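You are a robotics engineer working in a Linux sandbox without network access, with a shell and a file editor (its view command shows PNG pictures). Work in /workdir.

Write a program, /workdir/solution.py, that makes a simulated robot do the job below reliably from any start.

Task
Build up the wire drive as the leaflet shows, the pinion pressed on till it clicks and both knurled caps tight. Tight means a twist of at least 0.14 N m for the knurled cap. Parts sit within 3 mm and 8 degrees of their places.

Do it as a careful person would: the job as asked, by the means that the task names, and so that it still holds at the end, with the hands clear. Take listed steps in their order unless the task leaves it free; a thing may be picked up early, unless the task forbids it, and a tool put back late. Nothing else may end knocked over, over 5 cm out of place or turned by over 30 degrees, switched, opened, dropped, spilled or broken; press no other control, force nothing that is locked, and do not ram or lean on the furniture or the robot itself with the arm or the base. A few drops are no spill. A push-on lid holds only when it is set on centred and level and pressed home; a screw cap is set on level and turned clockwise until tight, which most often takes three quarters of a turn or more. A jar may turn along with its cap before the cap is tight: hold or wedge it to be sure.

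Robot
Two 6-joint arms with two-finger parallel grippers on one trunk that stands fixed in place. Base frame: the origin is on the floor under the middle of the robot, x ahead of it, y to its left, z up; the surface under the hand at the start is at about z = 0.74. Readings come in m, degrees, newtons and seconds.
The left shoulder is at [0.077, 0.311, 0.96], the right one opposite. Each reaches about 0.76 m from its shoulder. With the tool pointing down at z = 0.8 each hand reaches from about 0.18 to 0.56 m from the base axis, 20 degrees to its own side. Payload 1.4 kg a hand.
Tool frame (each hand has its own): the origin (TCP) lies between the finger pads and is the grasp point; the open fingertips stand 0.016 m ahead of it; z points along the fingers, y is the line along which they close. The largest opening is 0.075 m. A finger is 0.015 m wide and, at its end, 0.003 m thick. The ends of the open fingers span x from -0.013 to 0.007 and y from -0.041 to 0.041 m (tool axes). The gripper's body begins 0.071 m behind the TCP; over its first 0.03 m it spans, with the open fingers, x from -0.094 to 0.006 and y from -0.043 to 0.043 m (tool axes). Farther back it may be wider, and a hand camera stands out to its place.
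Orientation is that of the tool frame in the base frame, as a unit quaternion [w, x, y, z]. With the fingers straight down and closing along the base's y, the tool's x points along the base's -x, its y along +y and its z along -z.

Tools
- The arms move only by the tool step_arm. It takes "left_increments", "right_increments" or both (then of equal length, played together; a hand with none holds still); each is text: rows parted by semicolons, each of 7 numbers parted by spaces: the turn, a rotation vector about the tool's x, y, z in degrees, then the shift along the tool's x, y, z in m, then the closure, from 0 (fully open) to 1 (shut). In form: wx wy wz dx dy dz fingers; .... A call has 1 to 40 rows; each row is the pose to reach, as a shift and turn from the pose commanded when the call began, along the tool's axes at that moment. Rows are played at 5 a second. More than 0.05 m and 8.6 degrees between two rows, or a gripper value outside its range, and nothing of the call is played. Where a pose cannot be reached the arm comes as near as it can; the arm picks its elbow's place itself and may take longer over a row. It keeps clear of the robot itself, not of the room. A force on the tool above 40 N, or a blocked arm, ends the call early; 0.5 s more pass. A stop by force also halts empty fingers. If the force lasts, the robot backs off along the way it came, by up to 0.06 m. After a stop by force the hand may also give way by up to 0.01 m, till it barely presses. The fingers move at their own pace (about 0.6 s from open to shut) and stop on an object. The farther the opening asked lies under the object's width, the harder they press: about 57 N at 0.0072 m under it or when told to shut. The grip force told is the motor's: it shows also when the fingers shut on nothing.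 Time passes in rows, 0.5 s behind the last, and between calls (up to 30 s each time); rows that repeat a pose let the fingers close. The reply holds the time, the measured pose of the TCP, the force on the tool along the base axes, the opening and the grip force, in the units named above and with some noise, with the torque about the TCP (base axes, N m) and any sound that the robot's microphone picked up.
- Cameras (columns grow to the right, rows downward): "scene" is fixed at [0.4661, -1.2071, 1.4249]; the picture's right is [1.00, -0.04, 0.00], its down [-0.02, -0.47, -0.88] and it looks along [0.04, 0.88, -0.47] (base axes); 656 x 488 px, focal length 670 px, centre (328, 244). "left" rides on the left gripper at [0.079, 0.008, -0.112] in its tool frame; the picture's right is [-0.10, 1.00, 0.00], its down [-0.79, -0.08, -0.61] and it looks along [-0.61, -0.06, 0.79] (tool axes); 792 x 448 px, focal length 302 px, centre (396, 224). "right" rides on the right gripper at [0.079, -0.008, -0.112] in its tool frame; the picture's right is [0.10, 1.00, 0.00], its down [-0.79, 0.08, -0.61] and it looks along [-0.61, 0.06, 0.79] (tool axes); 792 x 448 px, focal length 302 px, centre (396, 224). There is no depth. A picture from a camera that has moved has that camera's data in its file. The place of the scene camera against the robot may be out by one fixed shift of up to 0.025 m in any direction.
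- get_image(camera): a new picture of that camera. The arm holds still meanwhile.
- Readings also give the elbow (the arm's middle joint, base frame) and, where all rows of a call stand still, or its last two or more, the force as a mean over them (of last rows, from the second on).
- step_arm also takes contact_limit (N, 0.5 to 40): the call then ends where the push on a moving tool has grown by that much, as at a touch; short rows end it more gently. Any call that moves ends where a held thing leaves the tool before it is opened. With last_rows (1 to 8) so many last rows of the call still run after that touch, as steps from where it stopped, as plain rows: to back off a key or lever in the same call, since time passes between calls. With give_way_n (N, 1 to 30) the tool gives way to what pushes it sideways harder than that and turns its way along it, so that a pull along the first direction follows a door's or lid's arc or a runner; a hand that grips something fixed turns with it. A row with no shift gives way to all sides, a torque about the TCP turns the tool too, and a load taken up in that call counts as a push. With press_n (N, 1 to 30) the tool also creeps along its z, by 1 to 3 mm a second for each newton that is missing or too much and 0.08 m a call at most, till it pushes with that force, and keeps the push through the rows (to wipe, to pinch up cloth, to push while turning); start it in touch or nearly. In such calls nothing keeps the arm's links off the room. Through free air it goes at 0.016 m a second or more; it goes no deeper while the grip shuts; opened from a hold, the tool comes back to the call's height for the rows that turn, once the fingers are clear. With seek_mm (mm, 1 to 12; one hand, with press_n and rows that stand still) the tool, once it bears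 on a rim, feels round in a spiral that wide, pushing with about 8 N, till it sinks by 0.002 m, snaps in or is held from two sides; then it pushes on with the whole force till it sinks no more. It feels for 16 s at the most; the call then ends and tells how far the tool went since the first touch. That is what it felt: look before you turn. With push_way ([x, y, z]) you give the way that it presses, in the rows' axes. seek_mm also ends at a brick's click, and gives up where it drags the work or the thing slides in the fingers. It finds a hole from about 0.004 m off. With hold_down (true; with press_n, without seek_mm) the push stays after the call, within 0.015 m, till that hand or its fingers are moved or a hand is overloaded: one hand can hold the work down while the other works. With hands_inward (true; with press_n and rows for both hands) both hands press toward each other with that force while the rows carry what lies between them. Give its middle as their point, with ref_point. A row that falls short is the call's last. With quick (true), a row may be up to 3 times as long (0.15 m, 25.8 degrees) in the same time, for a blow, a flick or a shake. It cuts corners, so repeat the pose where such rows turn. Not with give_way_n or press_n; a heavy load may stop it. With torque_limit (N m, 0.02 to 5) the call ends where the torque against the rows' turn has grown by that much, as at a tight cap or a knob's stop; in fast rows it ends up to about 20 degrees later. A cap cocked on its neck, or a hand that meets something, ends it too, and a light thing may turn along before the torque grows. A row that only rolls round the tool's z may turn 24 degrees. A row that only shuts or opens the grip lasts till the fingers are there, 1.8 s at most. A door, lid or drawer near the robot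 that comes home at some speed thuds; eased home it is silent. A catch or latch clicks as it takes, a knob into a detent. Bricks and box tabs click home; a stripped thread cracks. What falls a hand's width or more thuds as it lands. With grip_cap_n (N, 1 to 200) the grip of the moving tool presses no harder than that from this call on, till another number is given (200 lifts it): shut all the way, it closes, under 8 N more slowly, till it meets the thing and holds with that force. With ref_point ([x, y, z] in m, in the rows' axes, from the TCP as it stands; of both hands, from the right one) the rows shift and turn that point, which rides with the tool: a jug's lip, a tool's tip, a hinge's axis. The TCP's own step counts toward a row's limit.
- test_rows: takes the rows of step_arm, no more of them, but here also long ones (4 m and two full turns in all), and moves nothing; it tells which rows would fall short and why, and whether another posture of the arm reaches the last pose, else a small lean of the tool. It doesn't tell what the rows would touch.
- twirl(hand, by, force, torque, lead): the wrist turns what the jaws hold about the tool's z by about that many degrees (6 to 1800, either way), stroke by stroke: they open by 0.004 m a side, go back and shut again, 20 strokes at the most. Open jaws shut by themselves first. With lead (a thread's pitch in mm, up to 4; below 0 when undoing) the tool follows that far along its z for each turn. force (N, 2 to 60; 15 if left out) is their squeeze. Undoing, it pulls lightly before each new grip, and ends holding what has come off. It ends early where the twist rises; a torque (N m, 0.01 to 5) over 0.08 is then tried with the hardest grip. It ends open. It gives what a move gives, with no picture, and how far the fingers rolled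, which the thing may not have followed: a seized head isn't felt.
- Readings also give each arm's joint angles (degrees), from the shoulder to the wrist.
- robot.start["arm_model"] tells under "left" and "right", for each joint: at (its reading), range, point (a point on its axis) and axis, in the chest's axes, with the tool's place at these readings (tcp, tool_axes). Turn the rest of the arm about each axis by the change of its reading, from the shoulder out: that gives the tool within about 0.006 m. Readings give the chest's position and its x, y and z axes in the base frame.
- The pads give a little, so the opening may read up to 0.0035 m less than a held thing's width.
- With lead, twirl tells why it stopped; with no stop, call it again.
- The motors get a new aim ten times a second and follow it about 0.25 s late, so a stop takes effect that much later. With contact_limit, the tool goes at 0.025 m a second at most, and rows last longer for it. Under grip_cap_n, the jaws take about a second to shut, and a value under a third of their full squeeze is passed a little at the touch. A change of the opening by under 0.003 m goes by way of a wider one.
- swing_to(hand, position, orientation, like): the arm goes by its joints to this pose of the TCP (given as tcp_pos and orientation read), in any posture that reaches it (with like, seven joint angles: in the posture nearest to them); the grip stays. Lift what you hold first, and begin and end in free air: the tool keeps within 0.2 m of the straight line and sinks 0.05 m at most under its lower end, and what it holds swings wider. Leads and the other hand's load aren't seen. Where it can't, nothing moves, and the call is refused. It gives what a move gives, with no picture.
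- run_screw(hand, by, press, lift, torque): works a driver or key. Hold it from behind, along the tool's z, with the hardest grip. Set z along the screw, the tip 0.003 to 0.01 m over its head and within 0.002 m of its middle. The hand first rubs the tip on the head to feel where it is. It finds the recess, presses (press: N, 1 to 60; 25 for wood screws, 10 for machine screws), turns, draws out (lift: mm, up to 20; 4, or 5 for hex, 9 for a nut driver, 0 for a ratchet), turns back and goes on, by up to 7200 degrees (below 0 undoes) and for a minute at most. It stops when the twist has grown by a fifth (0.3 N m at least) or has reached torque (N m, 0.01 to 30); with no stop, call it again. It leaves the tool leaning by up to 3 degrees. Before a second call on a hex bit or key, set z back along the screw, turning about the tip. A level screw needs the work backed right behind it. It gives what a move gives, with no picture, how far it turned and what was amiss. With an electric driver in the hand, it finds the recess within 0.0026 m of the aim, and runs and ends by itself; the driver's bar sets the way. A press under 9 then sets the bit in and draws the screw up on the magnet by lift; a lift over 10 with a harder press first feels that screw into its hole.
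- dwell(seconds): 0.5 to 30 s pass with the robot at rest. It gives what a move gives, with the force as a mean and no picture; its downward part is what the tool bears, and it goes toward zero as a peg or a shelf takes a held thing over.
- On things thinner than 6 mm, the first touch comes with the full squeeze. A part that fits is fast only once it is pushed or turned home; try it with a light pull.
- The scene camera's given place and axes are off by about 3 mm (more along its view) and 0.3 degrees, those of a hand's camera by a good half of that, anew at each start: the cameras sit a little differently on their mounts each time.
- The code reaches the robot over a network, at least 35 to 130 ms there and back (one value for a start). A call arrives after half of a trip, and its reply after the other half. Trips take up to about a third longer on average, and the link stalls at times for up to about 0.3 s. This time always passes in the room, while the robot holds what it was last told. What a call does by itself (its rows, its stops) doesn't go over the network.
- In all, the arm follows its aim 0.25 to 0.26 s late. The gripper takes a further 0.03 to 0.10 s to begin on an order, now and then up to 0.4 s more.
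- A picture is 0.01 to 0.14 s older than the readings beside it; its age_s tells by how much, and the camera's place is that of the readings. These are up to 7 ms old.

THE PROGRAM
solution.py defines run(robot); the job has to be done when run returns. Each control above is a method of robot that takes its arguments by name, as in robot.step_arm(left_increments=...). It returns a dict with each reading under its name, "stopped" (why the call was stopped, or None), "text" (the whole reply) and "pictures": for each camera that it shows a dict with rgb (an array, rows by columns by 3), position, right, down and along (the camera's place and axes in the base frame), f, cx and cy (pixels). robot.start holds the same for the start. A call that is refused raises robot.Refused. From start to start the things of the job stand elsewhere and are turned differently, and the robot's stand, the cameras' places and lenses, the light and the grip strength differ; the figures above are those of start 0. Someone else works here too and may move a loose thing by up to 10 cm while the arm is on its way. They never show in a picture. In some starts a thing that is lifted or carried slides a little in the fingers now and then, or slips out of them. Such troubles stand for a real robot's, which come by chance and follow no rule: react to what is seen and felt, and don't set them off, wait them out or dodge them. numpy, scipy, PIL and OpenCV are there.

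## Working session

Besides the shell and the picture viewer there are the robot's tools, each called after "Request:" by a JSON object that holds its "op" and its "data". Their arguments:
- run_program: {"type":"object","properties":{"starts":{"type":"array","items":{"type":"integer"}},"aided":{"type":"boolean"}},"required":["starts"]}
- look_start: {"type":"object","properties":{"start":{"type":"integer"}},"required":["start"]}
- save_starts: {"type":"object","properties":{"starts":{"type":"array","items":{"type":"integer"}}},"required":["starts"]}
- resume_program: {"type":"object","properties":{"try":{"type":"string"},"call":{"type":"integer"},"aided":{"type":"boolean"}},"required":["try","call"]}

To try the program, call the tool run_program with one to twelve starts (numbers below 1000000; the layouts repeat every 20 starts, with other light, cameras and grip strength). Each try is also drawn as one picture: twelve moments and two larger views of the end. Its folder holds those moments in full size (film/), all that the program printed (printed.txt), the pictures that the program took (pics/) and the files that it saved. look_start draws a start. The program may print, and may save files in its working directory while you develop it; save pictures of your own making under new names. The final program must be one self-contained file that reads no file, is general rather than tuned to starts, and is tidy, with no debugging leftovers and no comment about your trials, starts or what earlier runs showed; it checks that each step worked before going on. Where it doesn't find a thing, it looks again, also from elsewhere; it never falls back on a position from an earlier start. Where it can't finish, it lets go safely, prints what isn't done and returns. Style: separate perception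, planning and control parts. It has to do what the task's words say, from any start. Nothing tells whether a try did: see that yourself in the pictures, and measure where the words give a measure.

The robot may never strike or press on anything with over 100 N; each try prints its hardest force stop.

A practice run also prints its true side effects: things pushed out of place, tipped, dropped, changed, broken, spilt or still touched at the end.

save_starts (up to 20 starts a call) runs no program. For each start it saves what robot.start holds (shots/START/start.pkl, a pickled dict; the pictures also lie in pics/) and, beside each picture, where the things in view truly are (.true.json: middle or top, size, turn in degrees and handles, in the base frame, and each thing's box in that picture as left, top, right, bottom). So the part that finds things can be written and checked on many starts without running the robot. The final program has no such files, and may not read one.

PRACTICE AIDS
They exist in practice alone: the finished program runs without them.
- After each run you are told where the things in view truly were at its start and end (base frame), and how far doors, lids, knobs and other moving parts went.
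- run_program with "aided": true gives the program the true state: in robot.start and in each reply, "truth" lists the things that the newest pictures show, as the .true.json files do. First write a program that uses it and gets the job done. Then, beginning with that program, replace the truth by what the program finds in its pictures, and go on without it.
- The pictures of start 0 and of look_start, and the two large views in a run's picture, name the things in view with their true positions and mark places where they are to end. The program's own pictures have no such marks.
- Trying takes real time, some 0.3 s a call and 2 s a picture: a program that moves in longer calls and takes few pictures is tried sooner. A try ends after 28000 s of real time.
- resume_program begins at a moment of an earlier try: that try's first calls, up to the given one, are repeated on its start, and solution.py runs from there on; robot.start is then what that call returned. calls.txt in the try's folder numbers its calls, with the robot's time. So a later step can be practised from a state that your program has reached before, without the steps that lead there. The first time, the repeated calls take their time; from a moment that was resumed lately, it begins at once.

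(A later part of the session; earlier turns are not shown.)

```bash
cd /workdir && cat src/f_chain.py src/g_plan.py
```

```text
# ----------------------------------------------------------------------------
# The arms' kinematics, and their calibration against the housing.
# Joint angles are in radians here.
# ----------------------------------------------------------------------------

def tool_rotation(yaw, tilt):
    """Fingers down, then tilted so that they point ahead, and turned to the yaw."""
    return turn_z(yaw) @ turn((0, -np.radians(tilt), 0)) @ np.diag([-1.0, 1.0, -1.0])


class Chain:
    """One arm's joints. Every method takes one posture or an array of them."""

    USED = [0, 1, 3, 4, 5, 6]
    ELBOW = 2

    def __init__(self, start, side):
        model = start["arm_model"][side]
        chest = pose(start["chest position"], Rotation.from_matrix(np.transpose(start["chest axes"])).as_matrix())
        self.rest = np.radians(model["at"])[self.USED]
        self.low, self.high = np.radians(model["range"])[self.USED].T
        self.axes = unit(np.array(model["axis"])[self.USED]) @ chest[:3, :3].T
        self.points = apply(chest, model["point"])[self.USED]
        self.end = chest @ pose(model["tcp"], Rotation.from_matrix(np.transpose(model["tool_axes"])).as_matrix())
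        self.twists = np.zeros((6, 4, 4))
        self.twists[:, :3, :3] = np.cross(np.eye(3)[None], self.axes[:, None])
        self.twists[:, :3, 3] = -np.cross(self.axes, self.points)
        self.shoulder = self.points[0]

    def forward(self, angles):
        """The tool's pose, and each joint's axis and a point on it."""
        change = (np.asarray(angles) - self.rest)[..., None, None]
        moves = np.eye(4) + np.sin(change) * self.twists + (1 - np.cos(change)) * (self.twists @ self.twists)
        for joint in range(1, 6):
            moves[..., joint, :, :] = moves[..., joint - 1, :, :] @ moves[..., joint, :, :]
        axes = (moves[..., :3, :3] @ self.axes[..., None])[..., 0]
        points = (moves[..., :3, :3] @ self.points[..., None])[..., 0] + moves[..., :3, 3]
        return moves[..., 5, :, :] @ self.end, axes, points

    def tool(self, angles):
        return self.forward(angles)[0]

    def solve(self, targets, guess=None):
        """The postures for an array of tool poses, and which of them were reached."""
        targets, lever = np.asarray(targets), 0.2
        if guess is None:
            offset = targets[:, :2, 3] - self.shoulder[:2]
            bearing = np.arctan2(offset[:, 1], offset[:, 0])
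            heading = np.arctan2(-targets[:, 0, 1], targets[:, 1, 1])
            guess = np.tile(np.radians([0.0, 45, 70, 55, 90, 0]), (len(targets), 1))
            guess[:, 0], guess[:, 5] = bearing, np.radians(wrap(np.degrees(bearing - heading)))
        postures, open_ = np.broadcast_to(guess, (len(targets), 6)).copy(), np.arange(len(targets))
        for _ in range(16):
            tools, axes, points = self.forward(postures[open_])
            twist = np.cross(tools[:, :3, :3], targets[open_, :3, :3], axis=1).sum(2) / 2
            miss = np.c_[targets[open_, :3, 3] - tools[:, :3, 3], lever * twist]
            rates = np.concatenate([np.cross(axes, tools[:, None, :3, 3] - points), lever * axes], axis=2)
            step = np.linalg.solve(rates @ rates.transpose(0, 2, 1) + 2e-5 * np.eye(6), rates @ miss[..., None])[..., 0]
            postures[open_] += step / np.maximum(1.0, np.abs(step).max(1, keepdims=True) / 0.4)
            postures[:, self.ELBOW] = np.maximum(postures[:, self.ELBOW], np.radians(22))
            open_ = open_[np.abs(miss).max(1) > 2e-5]
            if not len(open_):
                break
        return postures, np.abs(self.tool(postures) - targets).max((1, 2)) < 3e-4

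    def room(self, angles):
        """How many degrees a posture keeps from the joints' limits and from a straight elbow."""
        limits = np.minimum(angles - self.low, self.high - angles).min(-1)
        return np.minimum(np.degrees(limits), np.degrees(angles[..., self.ELBOW]) - 30)

    def loads(self, angles):
        """The joints' torques under the arm's own weight, in N m."""
        tool, axes, points = self.forward(angles)
        arm = (points[..., 1:4, :] + points[..., 2:5, :]) / 2
        wrist = points[..., 5:, :] + np.array([[0], [0.06]]) * tool[..., None, :3, 2]
        levers = np.concatenate([arm, wrist], axis=-2)[..., None, :, :] - points[..., None, :]
        masses = np.triu(np.ones((6, 5)), -1) * (1.4, 1.0, 0.45, 0.4, 0.6)
        return np.sum(np.cross(np.sum(levers * masses[..., None], axis=-2), -9.81 * UP) * axes, axis=-1)


class Calibration:
    """Estimates the housing's pose together with how each arm differs from its readings: an offset
    and a sag under load for each joint, and a shift of the tool. It takes and gives poses in the
    housing's frame; until that is sighted, the middle of the search area stands in for it."""

    MEAN = np.r_[np.zeros(6), np.radians([0, 0, 0.1, 0.05, 0.25, 0]), np.zeros(3)]
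    DEVIATION = np.r_[np.radians([1.5, 1.5, 1.5, 2.5, 2.5, 3]), np.radians([1e-3, 0.06, 0.15, 0.2, 0.2, 1e-3]),
                      np.full(3, 2 * MM)]
    PLAY = spread(0.6, 0.18)

    def __init__(self, chains):
        self.chains, self.sightings = chains, []
        self.columns = {side: np.arange(15) + 15 * i for i, side in enumerate(chains)}
        self.errors = np.tile(self.MEAN, 2)
        self.housing = level_pose(SEARCH_MIDDLE)
        self.covariance = None

    def offsets(self, side, loads):
        errors = self.errors[self.columns[side]]
        return errors[:6] + errors[6:12] * loads

    def shift(self, side):
        return pose(self.errors[self.columns[side]][12:])

    def tools(self, side, angles):
        """The tool's true poses at these readings."""
        chain = self.chains[side]
        return inverse(self.housing) @ chain.tool(angles + self.offsets(side, chain.loads(angles))) @ self.shift(side)

    def sensitivity(self, side, angles, loads):
        """The tool's true pose in the base frame, and how it changes with the errors."""
        tool, axes, points = self.chains[side].forward(angles + self.offsets(side, loads))
        tool = tool @ self.shift(side)
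        joints = np.vstack([(np.cross(axes, tool[:3, 3] - points) @ tool[:3, :3]).T, (axes @ tool[:3, :3]).T])
        rates = np.zeros((6, 36))
        rates[:, self.columns[side]] = np.hstack([joints, joints * loads, np.eye(6, 3)])
        return tool, rates

    def readings_for(self, side, tools, guess=None):
        """The joint readings at which the tool truly stands at these poses, and which can be reached."""
        chain = self.chains[side]
        angles, reached = chain.solve(self.housing @ np.asarray(tools) @ inverse(self.shift(side)), guess)
        return angles - self.offsets(side, chain.loads(angles - self.offsets(side, chain.loads(angles)))), reached

    def doubt(self, side, angles):
        """The covariance of the housing's pose as seen from the tool."""
        tool, rates = self.sensitivity(side, angles, self.chains[side].loads(angles))
        seen = inverse(tool) @ self.housing
        rates = carrier(seen) @ rates
        rates[:, 30:] = -np.eye(6)
        return rates @ self.covariance @ rates.T + carried(self.PLAY, seen)

    def add(self, side, angles, seen, covariance):
        """Takes in the housing's pose as seen in the tool's frame."""
        weight = np.linalg.inv(4 * covariance + carried(self.PLAY, seen))
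        if not self.sightings:
            self.housing = self.housing @ self.tools(side, angles) @ seen
        self.sightings.append((side, angles, self.chains[side].loads(angles), seen, weight))
        stiffness = np.r_[np.tile(self.DEVIATION, 2), 1, 1, 1, np.radians([0.05, 0.05]), 1] ** -2
        for round_ in range(3 if len(self.sightings) < 14 else 2):
            information = np.diag(stiffness)
            tilt = np.cross(UP, self.housing[2, :3])
            pull = stiffness * np.r_[np.tile(self.MEAN, 2) - self.errors, 0, 0, 0, tilt[:2], 0]
            for hand, posture, loads, sight, weight in self.sightings:
                tool, rates = self.sensitivity(hand, posture, loads)
                rates, miss = carrier(sight) @ rates, step_between(self.housing, tool @ sight)
                rates[:, 30:] = -np.eye(6)
                if round_:
                    weight = weight / max(1.0, miss @ weight @ miss / 20)
                information += rates.T @ weight @ rates
                pull -= rates.T @ weight @ miss
            self.covariance = np.linalg.inv(information)
            step = self.covariance @ pull
            self.errors, self.housing = self.errors + step[:30], nudged(self.housing, step[30:])


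# ----------------------------------------------------------------------------
# Planning: what stands where, grips that suit both ends of a part's way,
# and paths around things. All poses are in the housing's frame.
# ----------------------------------------------------------------------------

PAD, FINGERTIP = np.array([0, 0, 11.5 * MM]), np.array([0, 0, 15.5 * MM])
TILTS = (-30, -20, -10, 0, 8, 14, 20, 25, 30, 35, 40, 44, 50, 55)
LEAST_PLAY, STROKE_PLAY = 5 * MM, 14 * MM
RELAY_AREA = np.array([(-0.14, -0.34), (0.05, 0.42)])


class Scene:
    """What is believed to stand where."""

    def __init__(self):
        self.loose, self.fitted, self.holders = [], [], {}

    def loose_of(self, kind):
        return [part for part in self.loose if part.kind is kind]

    def unfitted(self, kind):
        return sum(step[0] is kind for step in STEPS) - sum(part.kind is kind for part in self.fitted)

    def fixtures(self, without=None):
        """The housing, first, with what is fitted to it, as (shape, pose)."""
        return [(HOUSING, np.eye(4))] + [(part.kind.shape, part.frame) for part in self.fitted if part is not without]

    def things(self, without=None):
        holders = [(HOLDER, frame) for frame in self.holders.values()]
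        loose = [(part.kind.shape, part.frame) for part in self.loose if part is not without]
        return self.fixtures(without) + holders + loose

    def landmark(self):
        """The housing as one shape with the round parts on it, which sit most exactly; and all other things."""
        shape, others = Shape().join(HOUSING), self.things()[1 + len(self.fitted):]
        for part in self.fitted:
            if part.kind.is_round:
                shape.join(part.kind.shape, part.frame[:3, 3], 0.5)
            else:
                others.append((part.kind.shape, part.frame))
        return shape.done(20), others

    def add(self, part):
        self.loose.append(part)
        if part.kind.rest and not part.is_stray:
            self.holders[part.kind] = part.frame

    def admit(self, new):
        """Takes in a sighting, unless it is faint or a better one stands against it."""
        kind = new.kind
        if new.score < 0.2 or any(kind.shape.meets(new.frame, *fixture) for fixture in self.fixtures()):
            return
        known = next((part for part in self.loose if part.is_like(new)), None)
        if known:
            if new.score / new.distance > known.score / max(known.distance, 0.2):
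                known.frame, known.distance = new.frame, new.distance
            known.score = max(known.score, new.score)
            self.loose.remove(known)
            self.add(known)
        else:
            rivals = [part for part in self.loose if part.meets(new) or new.meets(part)]
            kin = [part for part in self.loose_of(kind) if part not in rivals]
            if len(kin) >= self.unfitted(kind) and new.score < 0.45:
                rivals.append(min(kin, key=lambda part: part.score))
            if any(part.score >= new.score for part in rivals):
                return
            log('  new', kind.name, '%.2f' % new.score, mm(new.frame[:3, 3]), round(yaw_of(new.frame)), [part.kind.name for part in rivals]) #D
            self.loose = [part for part in self.loose if part not in rivals]
            self.add(new)


class Terrain:
    """The heights of things on a millimetre grid, widened by several margins."""

    MARGINS = (1, 2, 3, 4, 6, 10, 15)
    CORNER = WORK_AREA[0]

    def __init__(self, things):
        heights = np.full(np.round((WORK_AREA[1] - self.CORNER) / MM).astype(int), BENCH, np.float32)
        for shape, frame in things:
            for planes, _, _, corners in shape.solids:
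                cells = (apply(frame, corners)[:, :2] - self.CORNER) / MM
                low, high = (np.clip(edge, 0, heights.shape).astype(int) for edge in (cells.min(0), cells.max(0) + 1))
                normals = planes[:, :3] @ frame[:3, :3].T
                places = (np.moveaxis(np.mgrid[low[0]:high[0], low[1]:high[1]], 0, -1) + 0.5) * MM + self.CORNER
                rises = np.where(np.abs(normals[:, 2]) < 1e-4, 1e-4, normals[:, 2])
                levels = (normals @ frame[:3, 3] - planes[:, 3] - places @ normals[:, :2].T) / rises
                top, bottom = levels[..., rises > 0].min(-1), levels[..., rises < 0].max(-1)
                patch = heights[low[0]:high[0], low[1]:high[1]]
                patch[...] = np.where(top > bottom, np.maximum(patch, top), patch)
        self.things, self.maps, self.highest = things, [], heights.max()
        for growth in np.diff((0,) + self.MARGINS):
            span = np.arange(-growth, growth + 1)
            reach = growth + (0.5 if len(self.maps) % 2 else 0.2)
            heights = cv2.dilate(heights, np.uint8(np.hypot(span, span[:, None]) <= reach))
            self.maps.append(heights)

    def gap(self, points):
        """Roughly how far the points keep from the things themselves, under overhangs too."""
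        return min(shape.gap(apply(inverse(frame), points)) for shape, frame in self.things)

    def clearance(self, frames, cloud, above=np.inf):
        """The widest margin that the cloud keeps at each pose, in m; 0 if none.
        Upward it need keep no more than `above`."""
        points = np.float32(frames[:, None, :3, 3]) + np.float32(cloud) @ np.float32(frames[:, :3, :3]).transpose(0, 2, 1)
        owner, index = np.nonzero(points[..., 2] < self.highest + self.MARGINS[-1] * MM)
        points = points[owner, index]
        cells = np.clip(((points[:, :2] - self.CORNER) / MM).astype(int), 0, np.array(self.maps[0].shape) - 1)
        result, heights = np.full(len(frames), self.MARGINS[-1] * MM), points[:, 2]
        for level in reversed(range(len(self.MARGINS))):
            near = heights < self.maps[level][cells[:, 0], cells[:, 1]] + min(self.MARGINS[level] * MM, above)
            owner, cells, heights = owner[near], cells[near], heights[near]
            result[owner] = self.MARGINS[level - 1] * MM if level else 0.0
        return result


class Grip:
    """A hold with the hand's yaw, tilt and roll, and so the tool's pose in the part's frame."""

    def __init__(self, hold, yaw, tilt, roll=0):
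        self.hold, self.yaw, self.tilt = hold, yaw, tilt
        rotation = turn((np.radians(roll), 0, 0)) @ tool_rotation(yaw, tilt)
        self.tool = pose(hold.middle - rotation @ PAD, rotation)
        self.slant = 180 - lean_of(self.tool)

    def keeps_clear(self, shape):
        """Whether the hand comes in and shuts without meeting the rest of the part."""
        wide, narrow = (hand_cloud(self.hold.width + play) for play in (self.hold.play, 2.5 * MM))
        ways_in = [wide + np.array([x, 0, -12]) * MM for x in (-4, 4)]
        return shape.gap(apply(self.tool, np.vstack([wide, narrow] + ways_in))) > 0.5 * MM

    def leaning(self, angle):
        """The part's pose when it leans by this angle, so that the hand slants that much less."""
        return pose(rotation=turn(np.radians(angle) * unit(np.cross(UP, self.tool[:3, 2]))))


@functools.lru_cache(None)
def usual_grips(kind):
    return [Grip(hold, yaw, tilt) for hold in kind.holds for yaw in hold.yaws for tilt in TILTS]


@functools.lru_cache(None)
def all_grips(kind):
    return [Grip(hold, *angles) for hold in kind.holds + kind.spare_holds
            for angles in itertools.product(hold.yaws, range(-180, 180, 5), hold.rolls)]


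class Move:
    """One hand takes a part with a grip, as if it stood at `source`, and brings it to `target`."""

    def __init__(self, side, grip, source, target, cost):
        self.side, self.grip, self.source, self.target, self.cost = side, grip, source, target, cost


def backed_off(tools, distance):
    """Tool poses drawn back, half along the vertical and half along their fingers."""
    result = np.array(tools)
    result[..., :3, 3] += distance * unit(UP - result[..., :3, 2])
    return result


def spun(kind, frame, step=10):
    """The poses in which a part looks as it does in this one."""
    return np.array([frame @ level_pose((0, 0, 0), spin) for spin in (range(0, 360, step) if kind.is_round else [0])])


class Planner:
    def __init__(self, calibration):
        self.calibration = calibration

    def postures(self, side, tools):
        """The postures for these tool poses, and the room each leaves: below 0 if out of reach."""
        angles, reached = self.calibration.readings_for(side, tools)
        return angles, np.where(reached, self.calibration.chains[side].room(angles), -99.0)

    def strain(self, side, tools, rise):
        """What it costs to work at each pose and to rise from it; infinite if out of reach."""
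        costs = np.full(len(tools), np.inf)
        slant = np.degrees(np.arccos(np.clip(-tools[:, 2, 2], -1, 1)))
        hopeful = np.flatnonzero(slant < 65)
        if len(hopeful):
            angles, room = self.postures(side, tools[hopeful])
            good = room >= 2
            hopeful, angles, room = hopeful[good], angles[good], room[good]
        if len(hopeful):
            room = np.minimum(room, self.postures(side, tools[hopeful] + pose(UP * rise) - np.eye(4))[1])
            wrist = np.degrees(np.abs(angles[:, 4:] - (np.pi / 2, 0))) @ (0.05, 0.02)
            costs[hopeful] = np.where(room < 2, np.inf, 0.8 * np.maximum(12 - room, 0) + wrist)
        return costs + 0.1 * slant + 0.3 * np.maximum(slant - 35, 0)

    @staticmethod
    def crowding(tools, opening, terrain):
        """What it costs to come so near to things; infinite if the hand would touch one."""
        cloud = hand_cloud(opening)
        body = cloud[:, 2] < -25 * MM
        free = terrain.clearance(tools, cloud[body]) - 2 * MM
        for back in (0, 12 * MM, 25 * MM):
            free = np.minimum(free, terrain.clearance(backed_off(tools, back), cloud[~body], 0.8 * MM))
        return np.where(free < 0.5 * MM, np.inf, 3.0 * np.maximum(4 - free / MM, 0))

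    def costs(self, side, frames, grips, rise, terrain, play=LEAST_PLAY):
        """The cost of each grip at each pose of a part, as an array of grips by poses."""
        tools = (frames[None] @ np.array([grip.tool for grip in grips])[:, None]).reshape(-1, 4, 4)
        costs = self.strain(side, tools, rise)
        for hold in {grip.hold for grip in grips}:
            chosen = np.repeat([grip.hold is hold for grip in grips], len(frames)) & np.isfinite(costs)
            costs[chosen] += hold.cost / 2 + self.crowding(tools[chosen], hold.width + min(hold.play, play), terrain)
        return costs.reshape(len(grips), len(frames))

    def opening(self, tool, hold, terrain):
        """How wide to open: so that the fingers keep as far from the part as from its neighbours."""
        for play in np.arange(hold.play, LEAST_PLAY, -2 * MM):
            cloud = hand_cloud(hold.width + play)
            if terrain.clearance(tool[None], cloud[cloud[:, 2] > -45 * MM], 0.0)[0] >= min(play / 2, 3 * MM):
                return hold.width + play
        return hold.width + min(hold.play, LEAST_PLAY)

    def ends(self, kind, frame, rise, terrain, grips):
        """For each hand and grip that suits a part at this pose: the cost, and the pose as spun for it."""
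        frames, ends = spun(kind, frame), {}
        for side in self.calibration.chains:
            for grip, costs in zip(grips, self.costs(side, frames, grips, rise, terrain)):
                if np.isfinite(costs.min()):
                    ends[side, grip] = costs.min(), frames[costs.argmin()]
        return ends

    @staticmethod
    def direct(takings, settings):
        """The cheapest move between two ends, or None."""
        moves = [Move(*key, takings[key][1], settings[key][1], takings[key][0] + settings[key][0])
                 for key in takings if key in settings]
        return min(moves, key=lambda move: move.cost, default=None)

    def shortlist(self, kind, ends):
        """Yields for each hand the few best of these grips, with their costs and poses."""
        for side in self.calibration.chains:
            grips = sorted((grip for hand, grip in ends if hand == side),
                           key=lambda grip: ends[side, grip][0] + 1.5 * max(grip.slant - 45, 0))
            usable = (grip for grip in grips if grip in usual_grips(kind) or grip.keeps_clear(kind.shape))
            for grip in itertools.islice(usable, 4):
                yield (side, grip, *ends[side, grip])

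    def relay(self, kind, takings, settings, terrain):
        """The move to a free spot on the bench that makes for the cheapest way on, or None.
        A fallen part that the hand cannot turn upright at once is let go leaning as little as may be,
        and so that it can be gripped again with the hand slanting the other way."""
        room = grid(np.array([(-0.02, -0.02), (0.021, 0.021)]), 0.005, 0.02)
        spots = [spot for spot in grid(RELAY_AREA, 0.06, BENCH) if terrain.clearance(pose(spot)[None], room)[0] > 0.01]
        places = np.array([level_pose(spot, yaw) for spot in spots for yaw in range(0, 360, 20)])

        def costs_at(side, grip, lean=0.0, height=0.0):
            frames = places @ kind.resting_on(grip.leaning(lean), height)
            cramped = terrain.clearance(frames, kind.shape.cloud, -1 * MM) < 11 * MM
            return frames, np.where(cramped, np.inf, self.costs(side, frames, [grip], HOVER, terrain)[0])

        onward, moves = np.full(len(places), np.inf), []
        for side, grip, cost, _ in self.shortlist(kind, settings):
            onward = np.minimum(onward, cost + costs_at(side, grip)[1])
        if kind.is_round:
            onward = np.repeat(onward.reshape(len(spots), -1).min(1), len(places) // len(spots))
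        for side, grip, cost, source in self.shortlist(kind, takings):
            for lean in np.unique(np.maximum(grip.slant - np.arange(30, 56, 5), 0).round()):
                frames, costs = costs_at(side, grip, lean)
                if np.isfinite(costs.min()):
                    costs += cost + 20 * np.linalg.norm(frames[:, :3, 3] - source[:3, 3], axis=1)
                    costs += 80 + lean + np.minimum(costs_at(side, grip, lean + 90, 20 * MM)[1], 60) if lean else onward
                    moves.append(Move(side, grip, source, frames[costs.argmin()], costs.min()))
                    break
        return min((move for move in moves if np.isfinite(move.cost)), key=lambda move: move.cost, default=None)

    def hook(self, part, terrain):
        """How to draw out a part that no grip suits: the hand, the tool's pose with its shut fingers
        laid flat over the part's far upper edge, and the pull; or None."""
        body = apply(part.frame, part.kind.shape.cloud)
        crown = body[body[:, 2] > body[:, 2].max() - 2 * MM]
        middle, shares, hooks = np.r_[crown[:, :2].mean(0), body[:, 2].max()], np.linspace(0, 1, 5), []
        pulls = {way: turn_z(way) @ (-60 * MM, 0, 0) for way in range(-120, 121, 4)}
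        gaps = {way: np.array([terrain.gap(body + share * pull) for share in shares]) for way, pull in pulls.items()}
        for heading, veer, offset in itertools.product(range(-100, 101, 4), (-20, 0, 20), (-5 * MM, 0, 5 * MM)):
            pull, gap = pulls[heading + veer], gaps[heading + veer]
            if gap.min() < min(gap[0] - 1.5 * MM, 4 * MM):
                continue
            ahead, aside, _ = ((crown - middle) @ turn_z(heading)).T
            tip = middle + turn_z(heading) @ (ahead[np.abs(aside) < 7 * MM].max(initial=0) + 9 * MM, offset, 0)
            rotations = [tool_rotation(heading, tilt) @ turn_z(roll) for tilt in (45, 52, 58, 63) for roll in (-90, 90)]
            tools = np.array([pose(tip + share * pull - r @ FINGERTIP, r) for r in rotations for share in shares])
            crowding = np.maximum(4 - terrain.clearance(tools, hand_cloud(0.0), 0.8 * MM) / MM, 0)
            awkwardness = 0.1 * abs(veer) + (0.4 * abs(offset) - np.minimum(gap, 30 * MM).mean()) / MM
            for side in self.calibration.chains:
                costs = self.strain(side, tools, HOVER) + np.where(crowding < 3.5, 6 * crowding, np.inf)
                for tool, way in zip(tools[::len(shares)], costs.reshape(len(rotations), -1)):
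                    hooks.append((way.mean() + awkwardness, side, tool, pull))
        return min((hook for hook in hooks if np.isfinite(hook[0])), key=lambda hook: hook[0], default=[None])[1:]

    def stroke(self, cap, terrain):
        """The longest clockwise turn of a cap about its axis: the hand, the tool's pose at the start,
        and the angle; or None. The elbow stays well bent, since a stretched arm wanders."""
        frames = np.array([cap @ level_pose((0, 0, 0), -spin) for spin in range(0, 720, 6)])
        grips, strokes = usual_grips(CAP), []
        for side in self.calibration.chains:
            for grip, costs in zip(grips, np.tile(self.costs(side, frames[:60], grips, HOVER, terrain, STROKE_PLAY), 2)):
                postures = self.postures(side, frames @ grip.tool)[0]
                good = np.r_[np.abs(np.diff(postures, axis=0)).max(1) < 0.2, False] & (costs < 12)
                good &= postures[:, Chain.ELBOW] > np.radians(50)
                for first in np.flatnonzero(good[:60]):
                    count = min(np.argmin(good[first:]), 26)
                    if count > 6:
                        cost = costs[first:first + count].mean() - count
                        strokes.append((cost, side, frames[first] @ grip.tool, 6 * (count - 1)))
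        return min(strokes, key=lambda stroke: stroke[0])[1:] if strokes else None

    def lifted(self, side, tool, height):
        """The posture with the tool raised, and drawn toward the shoulder if its reach calls for it."""
        shoulder = apply(inverse(self.calibration.housing), self.calibration.chains[side].shoulder)
        inward = unit((shoulder - tool[:3, 3]) * (1, 1, 0))
        angles, room = self.postures(side, [shifted(tool, UP * height + inward * pull) for pull in np.arange(0, 0.15, 0.01)])
        return angles[np.argmax(room >= 0)] if np.any(room >= 0) else None

    def route(self, side, angles, goal, cloud, terrain):
        """Postures that lead to the goal, clear of the terrain and no higher than need be; or None."""
        (last,), (room,) = self.postures(side, [goal])
        if room < -6:
            return None
        ends = np.array([self.calibration.tools(side, angles), goal])
        snug = terrain.clearance(ends, cloud)

        def is_clear(first, second):
            steps = np.linspace(first, second, 2 + int(np.degrees(np.abs(second - first).max()) / 1.5))
            tools = self.calibration.tools(side, steps)
            away = np.linalg.norm(tools[:, None, :3, 3] - ends[:, :3, 3], axis=2)
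            needed = np.minimum((snug - 2.5 * MM + 0.12 * away).min(1), 14 * MM)
            return np.all(terrain.clearance(tools, cloud) >= needed)

        def ways_up(tool, posture):
            """For each height, a posture that can be reached straight up or else veering to a side."""
            yield 0.0, posture
            for rise in (0.02, 0.045, 0.08, 0.12, 0.17, 0.23):
                for veer in np.vstack([np.zeros(3), Shape.spokes(UP, 8) * 0.35 * rise]):
                    via = self.lifted(side, shifted(tool, veer), rise)
                    if via is not None and is_clear(posture, via):
                        yield rise, via
                        break

        firsts, seconds = dict(ways_up(ends[0], angles)), dict(ways_up(goal, last))
        for up, down in sorted(itertools.product(firsts, seconds), key=sum):
            if is_clear(firsts[up], seconds[down]):
                return np.array([firsts[up], seconds[down], last])
        return None
```

```bash
cd /workdir && cat src/h_hand.py src/i_look.py
```

```text
# ----------------------------------------------------------------------------
# Control: the arms with their grippers and cameras
# ----------------------------------------------------------------------------

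class Trouble(Exception):
    """Something did not go as planned. Its `weight` tells how many attempts it uses up."""

    weight = 1


class NoPath(Trouble):
    """The hand cannot get to a place."""


class NotFound(Trouble):
    """A part shows from nowhere."""

    weight = 5


def camera_pose(picture):
    axes = np.transpose([picture["right"], picture["down"], picture["along"]])
    return pose(picture["position"], Rotation.from_matrix(axes).as_matrix())


class Hand:
    """`reading` and `command` are the tool's poses as the robot has them; `tool` is its true pose in
    the housing's frame, with the `correction` from the last picture. `held` is the pose of the
    `load` in the tool's frame."""

    ROW_TURN, MOST_ROWS = 7.5, 40

    def __init__(self, robot, side, calibration):
        self.robot, self.side, self.calibration = robot, side, calibration
        self.chain = calibration.chains[side]
        self.opening, self.load, self.hold, self.held, self.partner = FULL_OPENING, None, None, None, None
        self.note(robot.start)
        self.command, self.is_anchored, self.correction = self.reading, False, np.eye(4)
        picture = robot.start["pictures"][side]
        self.stated_mount = self.mount = inverse(self.reading) @ camera_pose(picture)
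        self.fingers_found = False
        self.find_fingers(picture)

    def note(self, reply):
        w, x, y, z = reply[self.side + "_orientation"]
        self.angles = np.radians(reply[self.side + "_joint angles"])[Chain.USED]
        self.note_pose(pose(reply[self.side + "_tcp_pos"], Rotation.from_quat([x, y, z, w]).as_matrix()))
        self.gap, self.force = reply[self.side + "_finger_gap"], np.array(reply[self.side + "_force"])
        self.torque = np.array(reply[self.side + "_wrist_torque"])
        self.stopped, self.text = reply["stopped"], reply["text"]

    def note_pose(self, reading):
        self.reading = reading
        self.angles = self.chain.solve([reading], self.angles)[0][0]

    @property
    def tool(self):
        return self.correction @ self.calibration.tools(self.side, self.angles)

    @property
    def load_frame(self):
        return self.tool @ self.held

    def has_load_at(self, frame):
        """Whether the load is seen at this place; the camera judges direction better than distance."""
        offset, ray = (self.load_frame - frame)[:3, 3], unit((frame - self.tool @ self.mount)[:3, 3])
        return np.linalg.norm(np.cross(offset, ray)) < 0.9 * MM and abs(offset @ ray) < 3.2 * MM

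    def burden(self):
        """What the hand holds, as a list of (shape, pose)."""
        return [(self.load.kind.shape, self.load_frame)] if self.load else []

    def cloud(self):
        carried_along = [apply(self.held, self.load.kind.shape.cloud)] if self.load else []
        return np.vstack([hand_cloud(max(self.gap, self.opening))] + carried_along)

    def find_fingers(self, picture):
        """Corrects the camera's place on the gripper by where the fingers show in its picture."""
        doubt = carried(spread(1.5, 0.05), inverse(self.stated_mount))
        fit = search_shape(View(picture, self.stated_mount), finger_pair(self.gap), [np.eye(4)], doubt)
        log('fingers %.2f' % fit.score, mmd(np.eye(4), fit.frame)) #D
        if fit.score > 0.7:
            self.mount, self.fingers_found = inverse(fit.frame) @ self.stated_mount, True

    def photograph(self):
        picture = self.robot.get_image(camera=self.side)["pictures"][self.side]
        self.note_pose(camera_pose(picture) @ inverse(self.stated_mount))
        if not self.fingers_found and self.opening == FULL_OPENING:
            self.find_fingers(picture)
        return picture

    def view_of(self, picture, things=(), tool=None):
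        """A picture of this hand's camera, with the hand and these (shape, pose) as its screens."""
        tool = self.tool if tool is None else tool
        screens = fingers_at(tool, self.gap) + [(PALM, tool)] + list(things)
        return View(picture, tool @ self.mount, [(shape, frame, 1.2 * MM) for shape, frame in screens])

    def send(self, control, path, **arguments):
        """Calls a control that leads the commanded pose along the path; tells whether it got to the end."""
        try:
            reply = control(**arguments)
        except self.robot.Refused as refusal:
            raise Trouble(f"the robot refused a move: {refusal}") from refusal
        self.note(reply)
        self.partner.note(reply)
        log('   ', self.side[0], 'rows' if 'hand' not in arguments else 'swing', len(path) - 1, {k: v for k, v in arguments.items() if np.ndim(v) == 0 and not isinstance(v, str)} or '', 'miss', mm(self.reading[:3, 3] - path[-1][:3, 3]), 'F', self.force, 'T', self.torque * 100, 'gap %.1f' % (self.gap * 1e3), extra(self)) #D
        if not self.stopped:
            self.command = path[-1]
        elif "row's line" in self.stopped:
            passed = [blend(a, b, share) for a, b in zip(path, path[1:]) for share in np.linspace(0, 1, 9)]
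            self.command = min(passed, key=lambda frame: np.dot(distance_between(frame, self.reading), (1, MM)))
        else:
            self.command, self.partner.is_anchored = self.reading, False
        if self.stopped or distance_between(self.command, self.reading)[0] > 8 * MM:
            self.is_anchored = False
        if self.load and not self.opening and (self.gap < self.hold.width / 3 or "left the tool" in self.text):
            self.load = None
            raise Trouble("the part slipped out of the fingers")
        return not self.stopped

    def play(self, readings, **options):
        """Sends the arm through these poses, one a row, and tells whether it got to the end."""
        closure = np.clip(1 - self.opening / FULL_OPENING, 0, 1)
        for first in range(0, len(readings), self.MOST_ROWS):
            path = [self.command] + readings[first:first + self.MOST_ROWS]
            steps = [step_between(self.command, reading) for reading in path[1:]]
            rows = ";".join(" ".join(f"{v:.5f}" for v in (*np.degrees(s[3:]), *s[:3], closure)) for s in steps)
            if not self.send(self.robot.step_arm, path, **{self.side + "_increments": rows}, **options):
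                return False
        return True

    def anchor(self):
        """Rows are steps from the commanded pose, which no reading tells and a stop leaves in doubt.
        This sets it anew; the hand must be in free air."""
        if not self.is_anchored and self.chain.room(self.angles) > 10:
            x, y, z, w = Rotation.from_matrix(self.command[:3, :3]).as_quat()
            like = np.zeros(7)
            like[Chain.USED] = np.degrees(self.angles)
            self.is_anchored = True
            self.send(self.robot.swing_to, [self.command] * 2, hand=self.side, position=self.command[:3, 3].tolist(),
                      orientation=[w, x, y, z], like=like.tolist())

    def follow(self, postures, pace=35 * MM):
        """Moves through free air along straight lines in joint space, easing in and out."""
        self.anchor()
        corners = np.vstack([self.angles, postures])
        fine = np.vstack([np.linspace(a, b, 20, endpoint=False) for a, b in zip(corners, corners[1:])] + [corners[-1]])
        tools = self.chain.tool(fine)
        moves = np.array([distance_between(a, b) for a, b in zip(tools, tools[1:])])
        progress = np.r_[0, np.cumsum(np.maximum(moves[:, 0] / pace, moves[:, 1] / self.ROW_TURN))]
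        lengths = np.r_[0.4, np.ones(int(np.ceil(progress[-1]))), 0.45, 0.15, 0.0]
        marks = np.cumsum(lengths) / lengths.sum() * progress[-1]
        rows = self.chain.tool(np.transpose([np.interp(marks, progress, joint) for joint in fine.T]))
        if not self.play(list(rows)):
            raise Trouble("the arm met something on its way")
        self.anchor()

    def line(self, *targets, pace=8 * MM, turn_pace=5.0, onward=False, **options):
        """Moves the tool along straight lines through these true poses. Going `onward`, the way that
        it came, it will trail its command much as it does now, and aims off for that."""
        lead = onward * 0.8 * (self.command - self.reading)[:3, 3]
        postures, reached = self.calibration.readings_for(self.side, inverse(self.correction) @ targets, self.angles)
        if not reached.all():
            raise Trouble("a pose is out of reach")
        corners, rows = [self.command] + [shifted(tool, lead) for tool in self.chain.tool(postures)], []
        for start, end in zip(corners, corners[1:]):
            count = 1 + int(np.max(np.divide(distance_between(start, end), (pace, turn_pace))))
            rows += [blend(start, end, (k + 1) / count) for k in range(count)]
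        return self.play(rows, **options)

    def reach(self, *targets, **options):
        """Like line, but makes up for ending a little off, and tells whether the tool got there."""
        self.line(*targets, **options)
        log('  at grip', mmd(targets[-1], self.tool)) #D
        for slack in (1.8 * MM, 3.3 * MM):
            if slack < distance_between(self.tool, targets[-1])[0] < 5.5 * MM:
                self.line(targets[-1], onward=True, contact_limit=10)
                log('  at grip', mmd(targets[-1], self.tool)) #D
        return distance_between(self.tool, targets[-1])[0] < slack

    def carry(self, *frames, **options):
        """Moves the load along straight lines through these poses."""
        return self.line(*(frame @ inverse(self.held) for frame in frames), **options)

    def relax(self):
        """Takes the strain out of the arm."""
        self.line(self.tool, pace=4 * MM)

    def set_opening(self, opening, **options):
        self.opening = opening
        self.play([self.command], **options)

    def grasp(self, width, force):
        """Shuts the fingers, and tells whether they hold something that wide; if not, opens them again."""
        opening = self.opening
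        self.set_opening(0.0, grip_cap_n=force)
        if abs(self.gap + 1.3 * MM - width) < 2.5 * MM:
            return True
        self.set_opening(opening)
        return False

    def heard(self, *sounds):
        return any(sound in line for line in self.text.splitlines() if line.startswith("heard") for sound in sounds)


class Rig:
    """Both hands. One works at a time, while the other waits out of its way."""

    PARKING = ((0.25, 0.46, 1.0), 20, 0)

    def __init__(self, robot):
        self.calibration = Calibration({side: Chain(robot.start, side) for side in ("right", "left")})
        self.hands = {side: Hand(robot, side, self.calibration) for side in self.calibration.chains}
        for hand, partner in itertools.permutations(self.hands.values()):
            hand.partner = partner
        self.scene, self.planner, self.active = Scene(), Planner(self.calibration), None

    def terrain(self, without=None):
        return Terrain(self.scene.things(without))

    def station(self, hand, position, yaw, tilt, midline=0.0):
        """A pose that is given in the base frame for the left hand, and mirrored for the right."""
        x, y, z = position
        if hand.side == "right":
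            y, yaw = midline - y, -yaw
        return inverse(self.calibration.housing) @ pose((x, y, z), tool_rotation(yaw, tilt))

    def travel(self, hand, goal):
        if self.active is not hand:
            self.park()
        self.active, hand.correction = hand, np.eye(4)
        postures = self.planner.route(hand.side, hand.angles, goal, hand.cloud(), self.terrain())
        if postures is None:
            raise NoPath("there is no free path")
        hand.follow(postures)

    def park(self):
        if self.active:
            self.travel(self.active, self.station(self.active, *self.PARKING))
        self.active = None


# ----------------------------------------------------------------------------
# Perception: looking with the hands' cameras, and keeping the scene up to date
# ----------------------------------------------------------------------------

class Surveyor:
    # Poses of the left hand in the base frame: position, yaw and tilt.
    LOOKOUTS = [((0.36, 0.10, 0.99), -15, 5), ((0.42, 0.01, 0.89), -35, 30), ((0.53, 0.13, 0.93), -70, 18),
                ((0.50, 0.24, 0.96), 0, 22), ((0.36, 0.29, 0.98), 0, 0), ((0.52, 0.33, 0.87), -25, 35),
                ((0.575, 0.14, 0.85), -80, 40)]
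    MIDLINE = -0.05
    # A direction in the camera's axes that leads well past the fingers.
    SIGHT_LINE = unit((0, -0.3, 1))

    def __init__(self, rig):
        self.rig, self.scene, self.calibration = rig, rig.scene, rig.calibration

    def observe(self, hand):
        """Takes a picture, and refines the calibration and the hand's pose by the housing in it."""
        picture, hand.correction = hand.photograph(), np.eye(4)
        landmark, others = self.scene.landmark()
        view = hand.view_of(picture, others + hand.burden())
        if self.calibration.sightings:
            fit = search_shape(view, landmark, [np.eye(4)], 4 * self.calibration.doubt(hand.side, hand.angles), 4)
        else:
            fit = find_housing(view)
        log('  housing %.2f %d' % (fit.score, fit.count), mmd(np.eye(4), fit.frame)) #D
        if fit.score > 0.55 and fit.count > 60:
            seen = inverse(hand.tool) @ fit.frame
            self.calibration.add(hand.side, hand.angles, seen, fit.covariance)
            hand.correction = inverse(hand.tool @ seen)
        keep(hand, picture, self.scene) #D
        return picture

    def look_round(self, hand):
        """Yields a picture from each lookout that the hand can get to."""
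        hand.opening = FULL_OPENING
        for lookout in self.LOOKOUTS:
            with contextlib.suppress(NoPath):
                self.rig.travel(hand, self.rig.station(hand, *lookout, self.MIDLINE))
                yield self.observe(hand)

    def survey(self):
        """Lets each hand look over its half of the bench."""
        for hand in self.rig.hands.values():
            pictures = [(picture, hand.angles) for picture in self.look_round(hand)]
            for picture, angles in pictures if self.calibration.sightings else ():
                self.take_stock(hand, picture, self.calibration.tools(hand.side, angles))
        if not self.calibration.sightings:
            raise Trouble("the housing was not found")
        for part in self.scene.loose: log('have', part.kind.name, '%.2f' % part.score, mm(part.frame[:3, 3]), round(yaw_of(part.frame)), truly(part.kind, part.frame)) #D

    def close_ups(self, place, distance, without=None):
        """Yields up to three views of a place from so far away, each from another side."""
        terrain, around, options = self.rig.terrain(), place + Shape.spokes(UP, 8) * 15 * MM, []
        rotations = [tool_rotation(yaw, tilt) for yaw in range(-120, 121, 20) for tilt in (-25, -10, 5, 20, 35)]
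        for hand in self.rig.hands.values():
            tools = np.array([pose(place - r @ apply(hand.mount, distance * self.SIGHT_LINE), r) for r in rotations])
            costs = self.rig.planner.strain(hand.side, tools, 0.0) + 12 * (hand is not self.rig.active)
            free = np.isfinite(costs) & (terrain.clearance(tools, hand_cloud(FULL_OPENING)) > 12 * MM)
            for tool, cost in zip(tools[free], costs[free]):
                eye = (tool @ hand.mount)[:3, 3]
                hidden = [shape.hides(apply(inverse(frame), eye), apply(inverse(frame), around))
                          for shape, frame in self.scene.things(without)]
                options.append((cost + 50 * np.any(hidden, axis=0).mean(), hand, tool, unit(eye - place)))
        sides = []
        for _, hand, tool, side in sorted(options, key=lambda option: option[0]):
            if len(sides) < 3 and all(side @ other < np.cos(np.radians(30)) for other in sides):
                hand.opening = FULL_OPENING
                with contextlib.suppress(NoPath):
                    self.rig.travel(hand, tool)
                    sides.append(side)
                    yield hand.view_of(self.observe(hand), self.scene.things(without))

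    def sweep(self):
        """Yields views of the place under the working hand, and then of the whole bench."""
        place = apply(self.rig.active.tool, FINGERTIP) * (1, 1, 0)
        yield from self.close_ups(place + UP * (10 * MM + BENCH * (HOUSING.gap(place[None]) > 0)), 0.27)
        for hand in sorted(self.rig.hands.values(), key=lambda hand: hand is not self.rig.active):
            for picture in self.look_round(hand):
                yield hand.view_of(picture, self.scene.things())

    def search(self, kind):
        """Looks for a missing part, however it may lie, and enters it in the scene."""
        misleading = []

        def suspect(points):
            return np.all(np.linalg.norm(points[:, None] - np.reshape(misleading, (-1, 3)), axis=2) > 25 * MM, axis=1)

        for view in self.sweep():
            for part in StrayFinder(view, kind).find(suspect)[:1]:
                if self.examine(part):
                    return
                misleading.append(part.middle)

    def examine(self, part):
        """Looks closely at what may be a missing part. If it is, enters it in the scene and says so."""
        self.scene.loose.append(part)
        try:
            finders = [StrayFinder(view, part.kind) for view in self.close_ups(part.middle, 0.19, part)]
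        finally:
            self.scene.loose.remove(part)

        def near(points):
            return np.linalg.norm(points - part.middle, axis=1) < 25 * MM + part.kind.shape.size

        fits = [joint_fit(finders, guess.frame) for finder in finders for guess in finder.find(near)[:2]]
        frame, merit = max(fits, key=lambda fit: fit[1], default=(None, 0))
        log('EXAMINE', part.kind.name, mm(part.middle), len(finders), [round(m) for _, m in fits], *([mm(apply(frame, part.kind.shape.middle)), 'lean %.1f' % lean_of(frame), truly_any(part.kind, frame)] if fits else []), clock()) #D
        if merit > 12 * len(finders):
            self.scene.add(Part(part.kind, part.kind.settled(part.kind.right_way_up(frame))))
        return merit > 12 * len(finders)

    def take_stock(self, hand, picture, tool=None, area=WORK_AREA):
        """Enters the loose parts that a picture shows in the scene, and strikes out those that are gone."""
        palette = Palette(hand.view_of(picture, self.scene.fixtures(), tool))
        sightings = []
        for part in list(self.scene.loose):
            if hand.view_of(picture, self.scene.things(part), tool).shows_well(part.kind.shape, part.frame):
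                sightings.append(sight_part(palette, part.kind, [part.frame]))
                if sightings[-1].score < 0.07:
                    log('  gone', part.kind.name, mm(part.frame[:3, 3]), '%.2f' % sightings[-1].score) #D
                    self.scene.loose.remove(part)
        for kind in filter(self.scene.unfitted, dict(STEPS)):
            for guesses in palette.guesses(kind, area, 4):
                if not any(sure.score > 0.55 and sure.meets(Part(kind, guesses[0])) for sure in sightings):
                    sightings.append(sight_part(palette, kind, guesses))
        for sighting in sorted(sightings, key=lambda sighting: -sighting.score):
            self.scene.admit(sighting)

    def locate(self, hand, part, reach, look_around=False):
        """Measures a loose part's pose from close by; it is within `reach` mm and degrees of where it was."""
        picture = self.observe(hand)
        hand.correction = np.eye(4)
        if look_around:
            self.take_stock(hand, picture, area=part.middle[:2] + np.array([[-0.16], [0.16]]))
            if part not in self.scene.loose:
                raise Trouble("the part is no longer where it was")
        view = hand.view_of(picture, self.scene.things(part))
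        prior = part.frame
        fit = search_shape(view, part.kind.shape, [prior], resting_doubt(prior, reach))
        log('  locate %.2f %d' % (fit.score, fit.count), mmd(prior, fit.frame), truly(part.kind, fit.frame)) #D
        if fit.score < 0.4:
            self.scene.loose.remove(part)
            raise Trouble("the part is no longer where it was")
        part.frame = slid_to(prior, fit.frame)
        hand.correction = part.frame @ inverse(fit.frame)

    def measure_load(self, hand, lifted=True):
        """Finds how the load sits in the fingers. Their closing may have pushed it; once lifted,
        it may have slid, or even turned."""
        view = hand.view_of(self.observe(hand), self.scene.things())
        shape, prior = hand.load.kind.shape, hand.load_frame
        pinch = inverse(pose(PAD)) @ hand.held
        fit = fit_shape([view], shape, prior, carried(spread(0.6, (0.5, 0.7, 0.7)), pinch), blurs=(2, 1.2, 0.8))
        slips = [carried(spread((3, 0.7, 3), turns), pinch) for turns in (1, (1, 8, 3))]
        line = '  held %d %.2f %s' % (fit.count, fit.score, mmd(prior, fit.frame)) #D
        for doubt in slips if lifted else [resting_doubt(prior, 3)]:
            other = search_shape(view, shape, [prior], doubt)
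            line += ' %.2f %s' % (other.score, mmd(prior, other.frame) + ' SLID' if other.beats(fit, 0.05) else '') #D
            fit = other if other.beats(fit, 0.05) else fit
        log(line, truly(hand.load.kind, fit.frame)) #D
        hand.held = inverse(hand.tool) @ fit.frame

    def inspect(self, hand, part, frame):
        """The fit of a part that should sit at this pose."""
        view, shape = hand.view_of(self.observe(hand), self.scene.things(part)), part.kind.shape
        near = fit_shape([view], shape, frame, spread(1, (0.7, 0.7, 3)))
        far = search_shape(view, shape, [frame], spread(4, 6))
        log('  inspect %.2f %.2f %d' % (near.score, far.score, near.count), mmd(frame, near.frame), mmd(frame, far.frame), truly(part.kind, frame)) #D
        return far if far.beats(near, 0.15) else near
```

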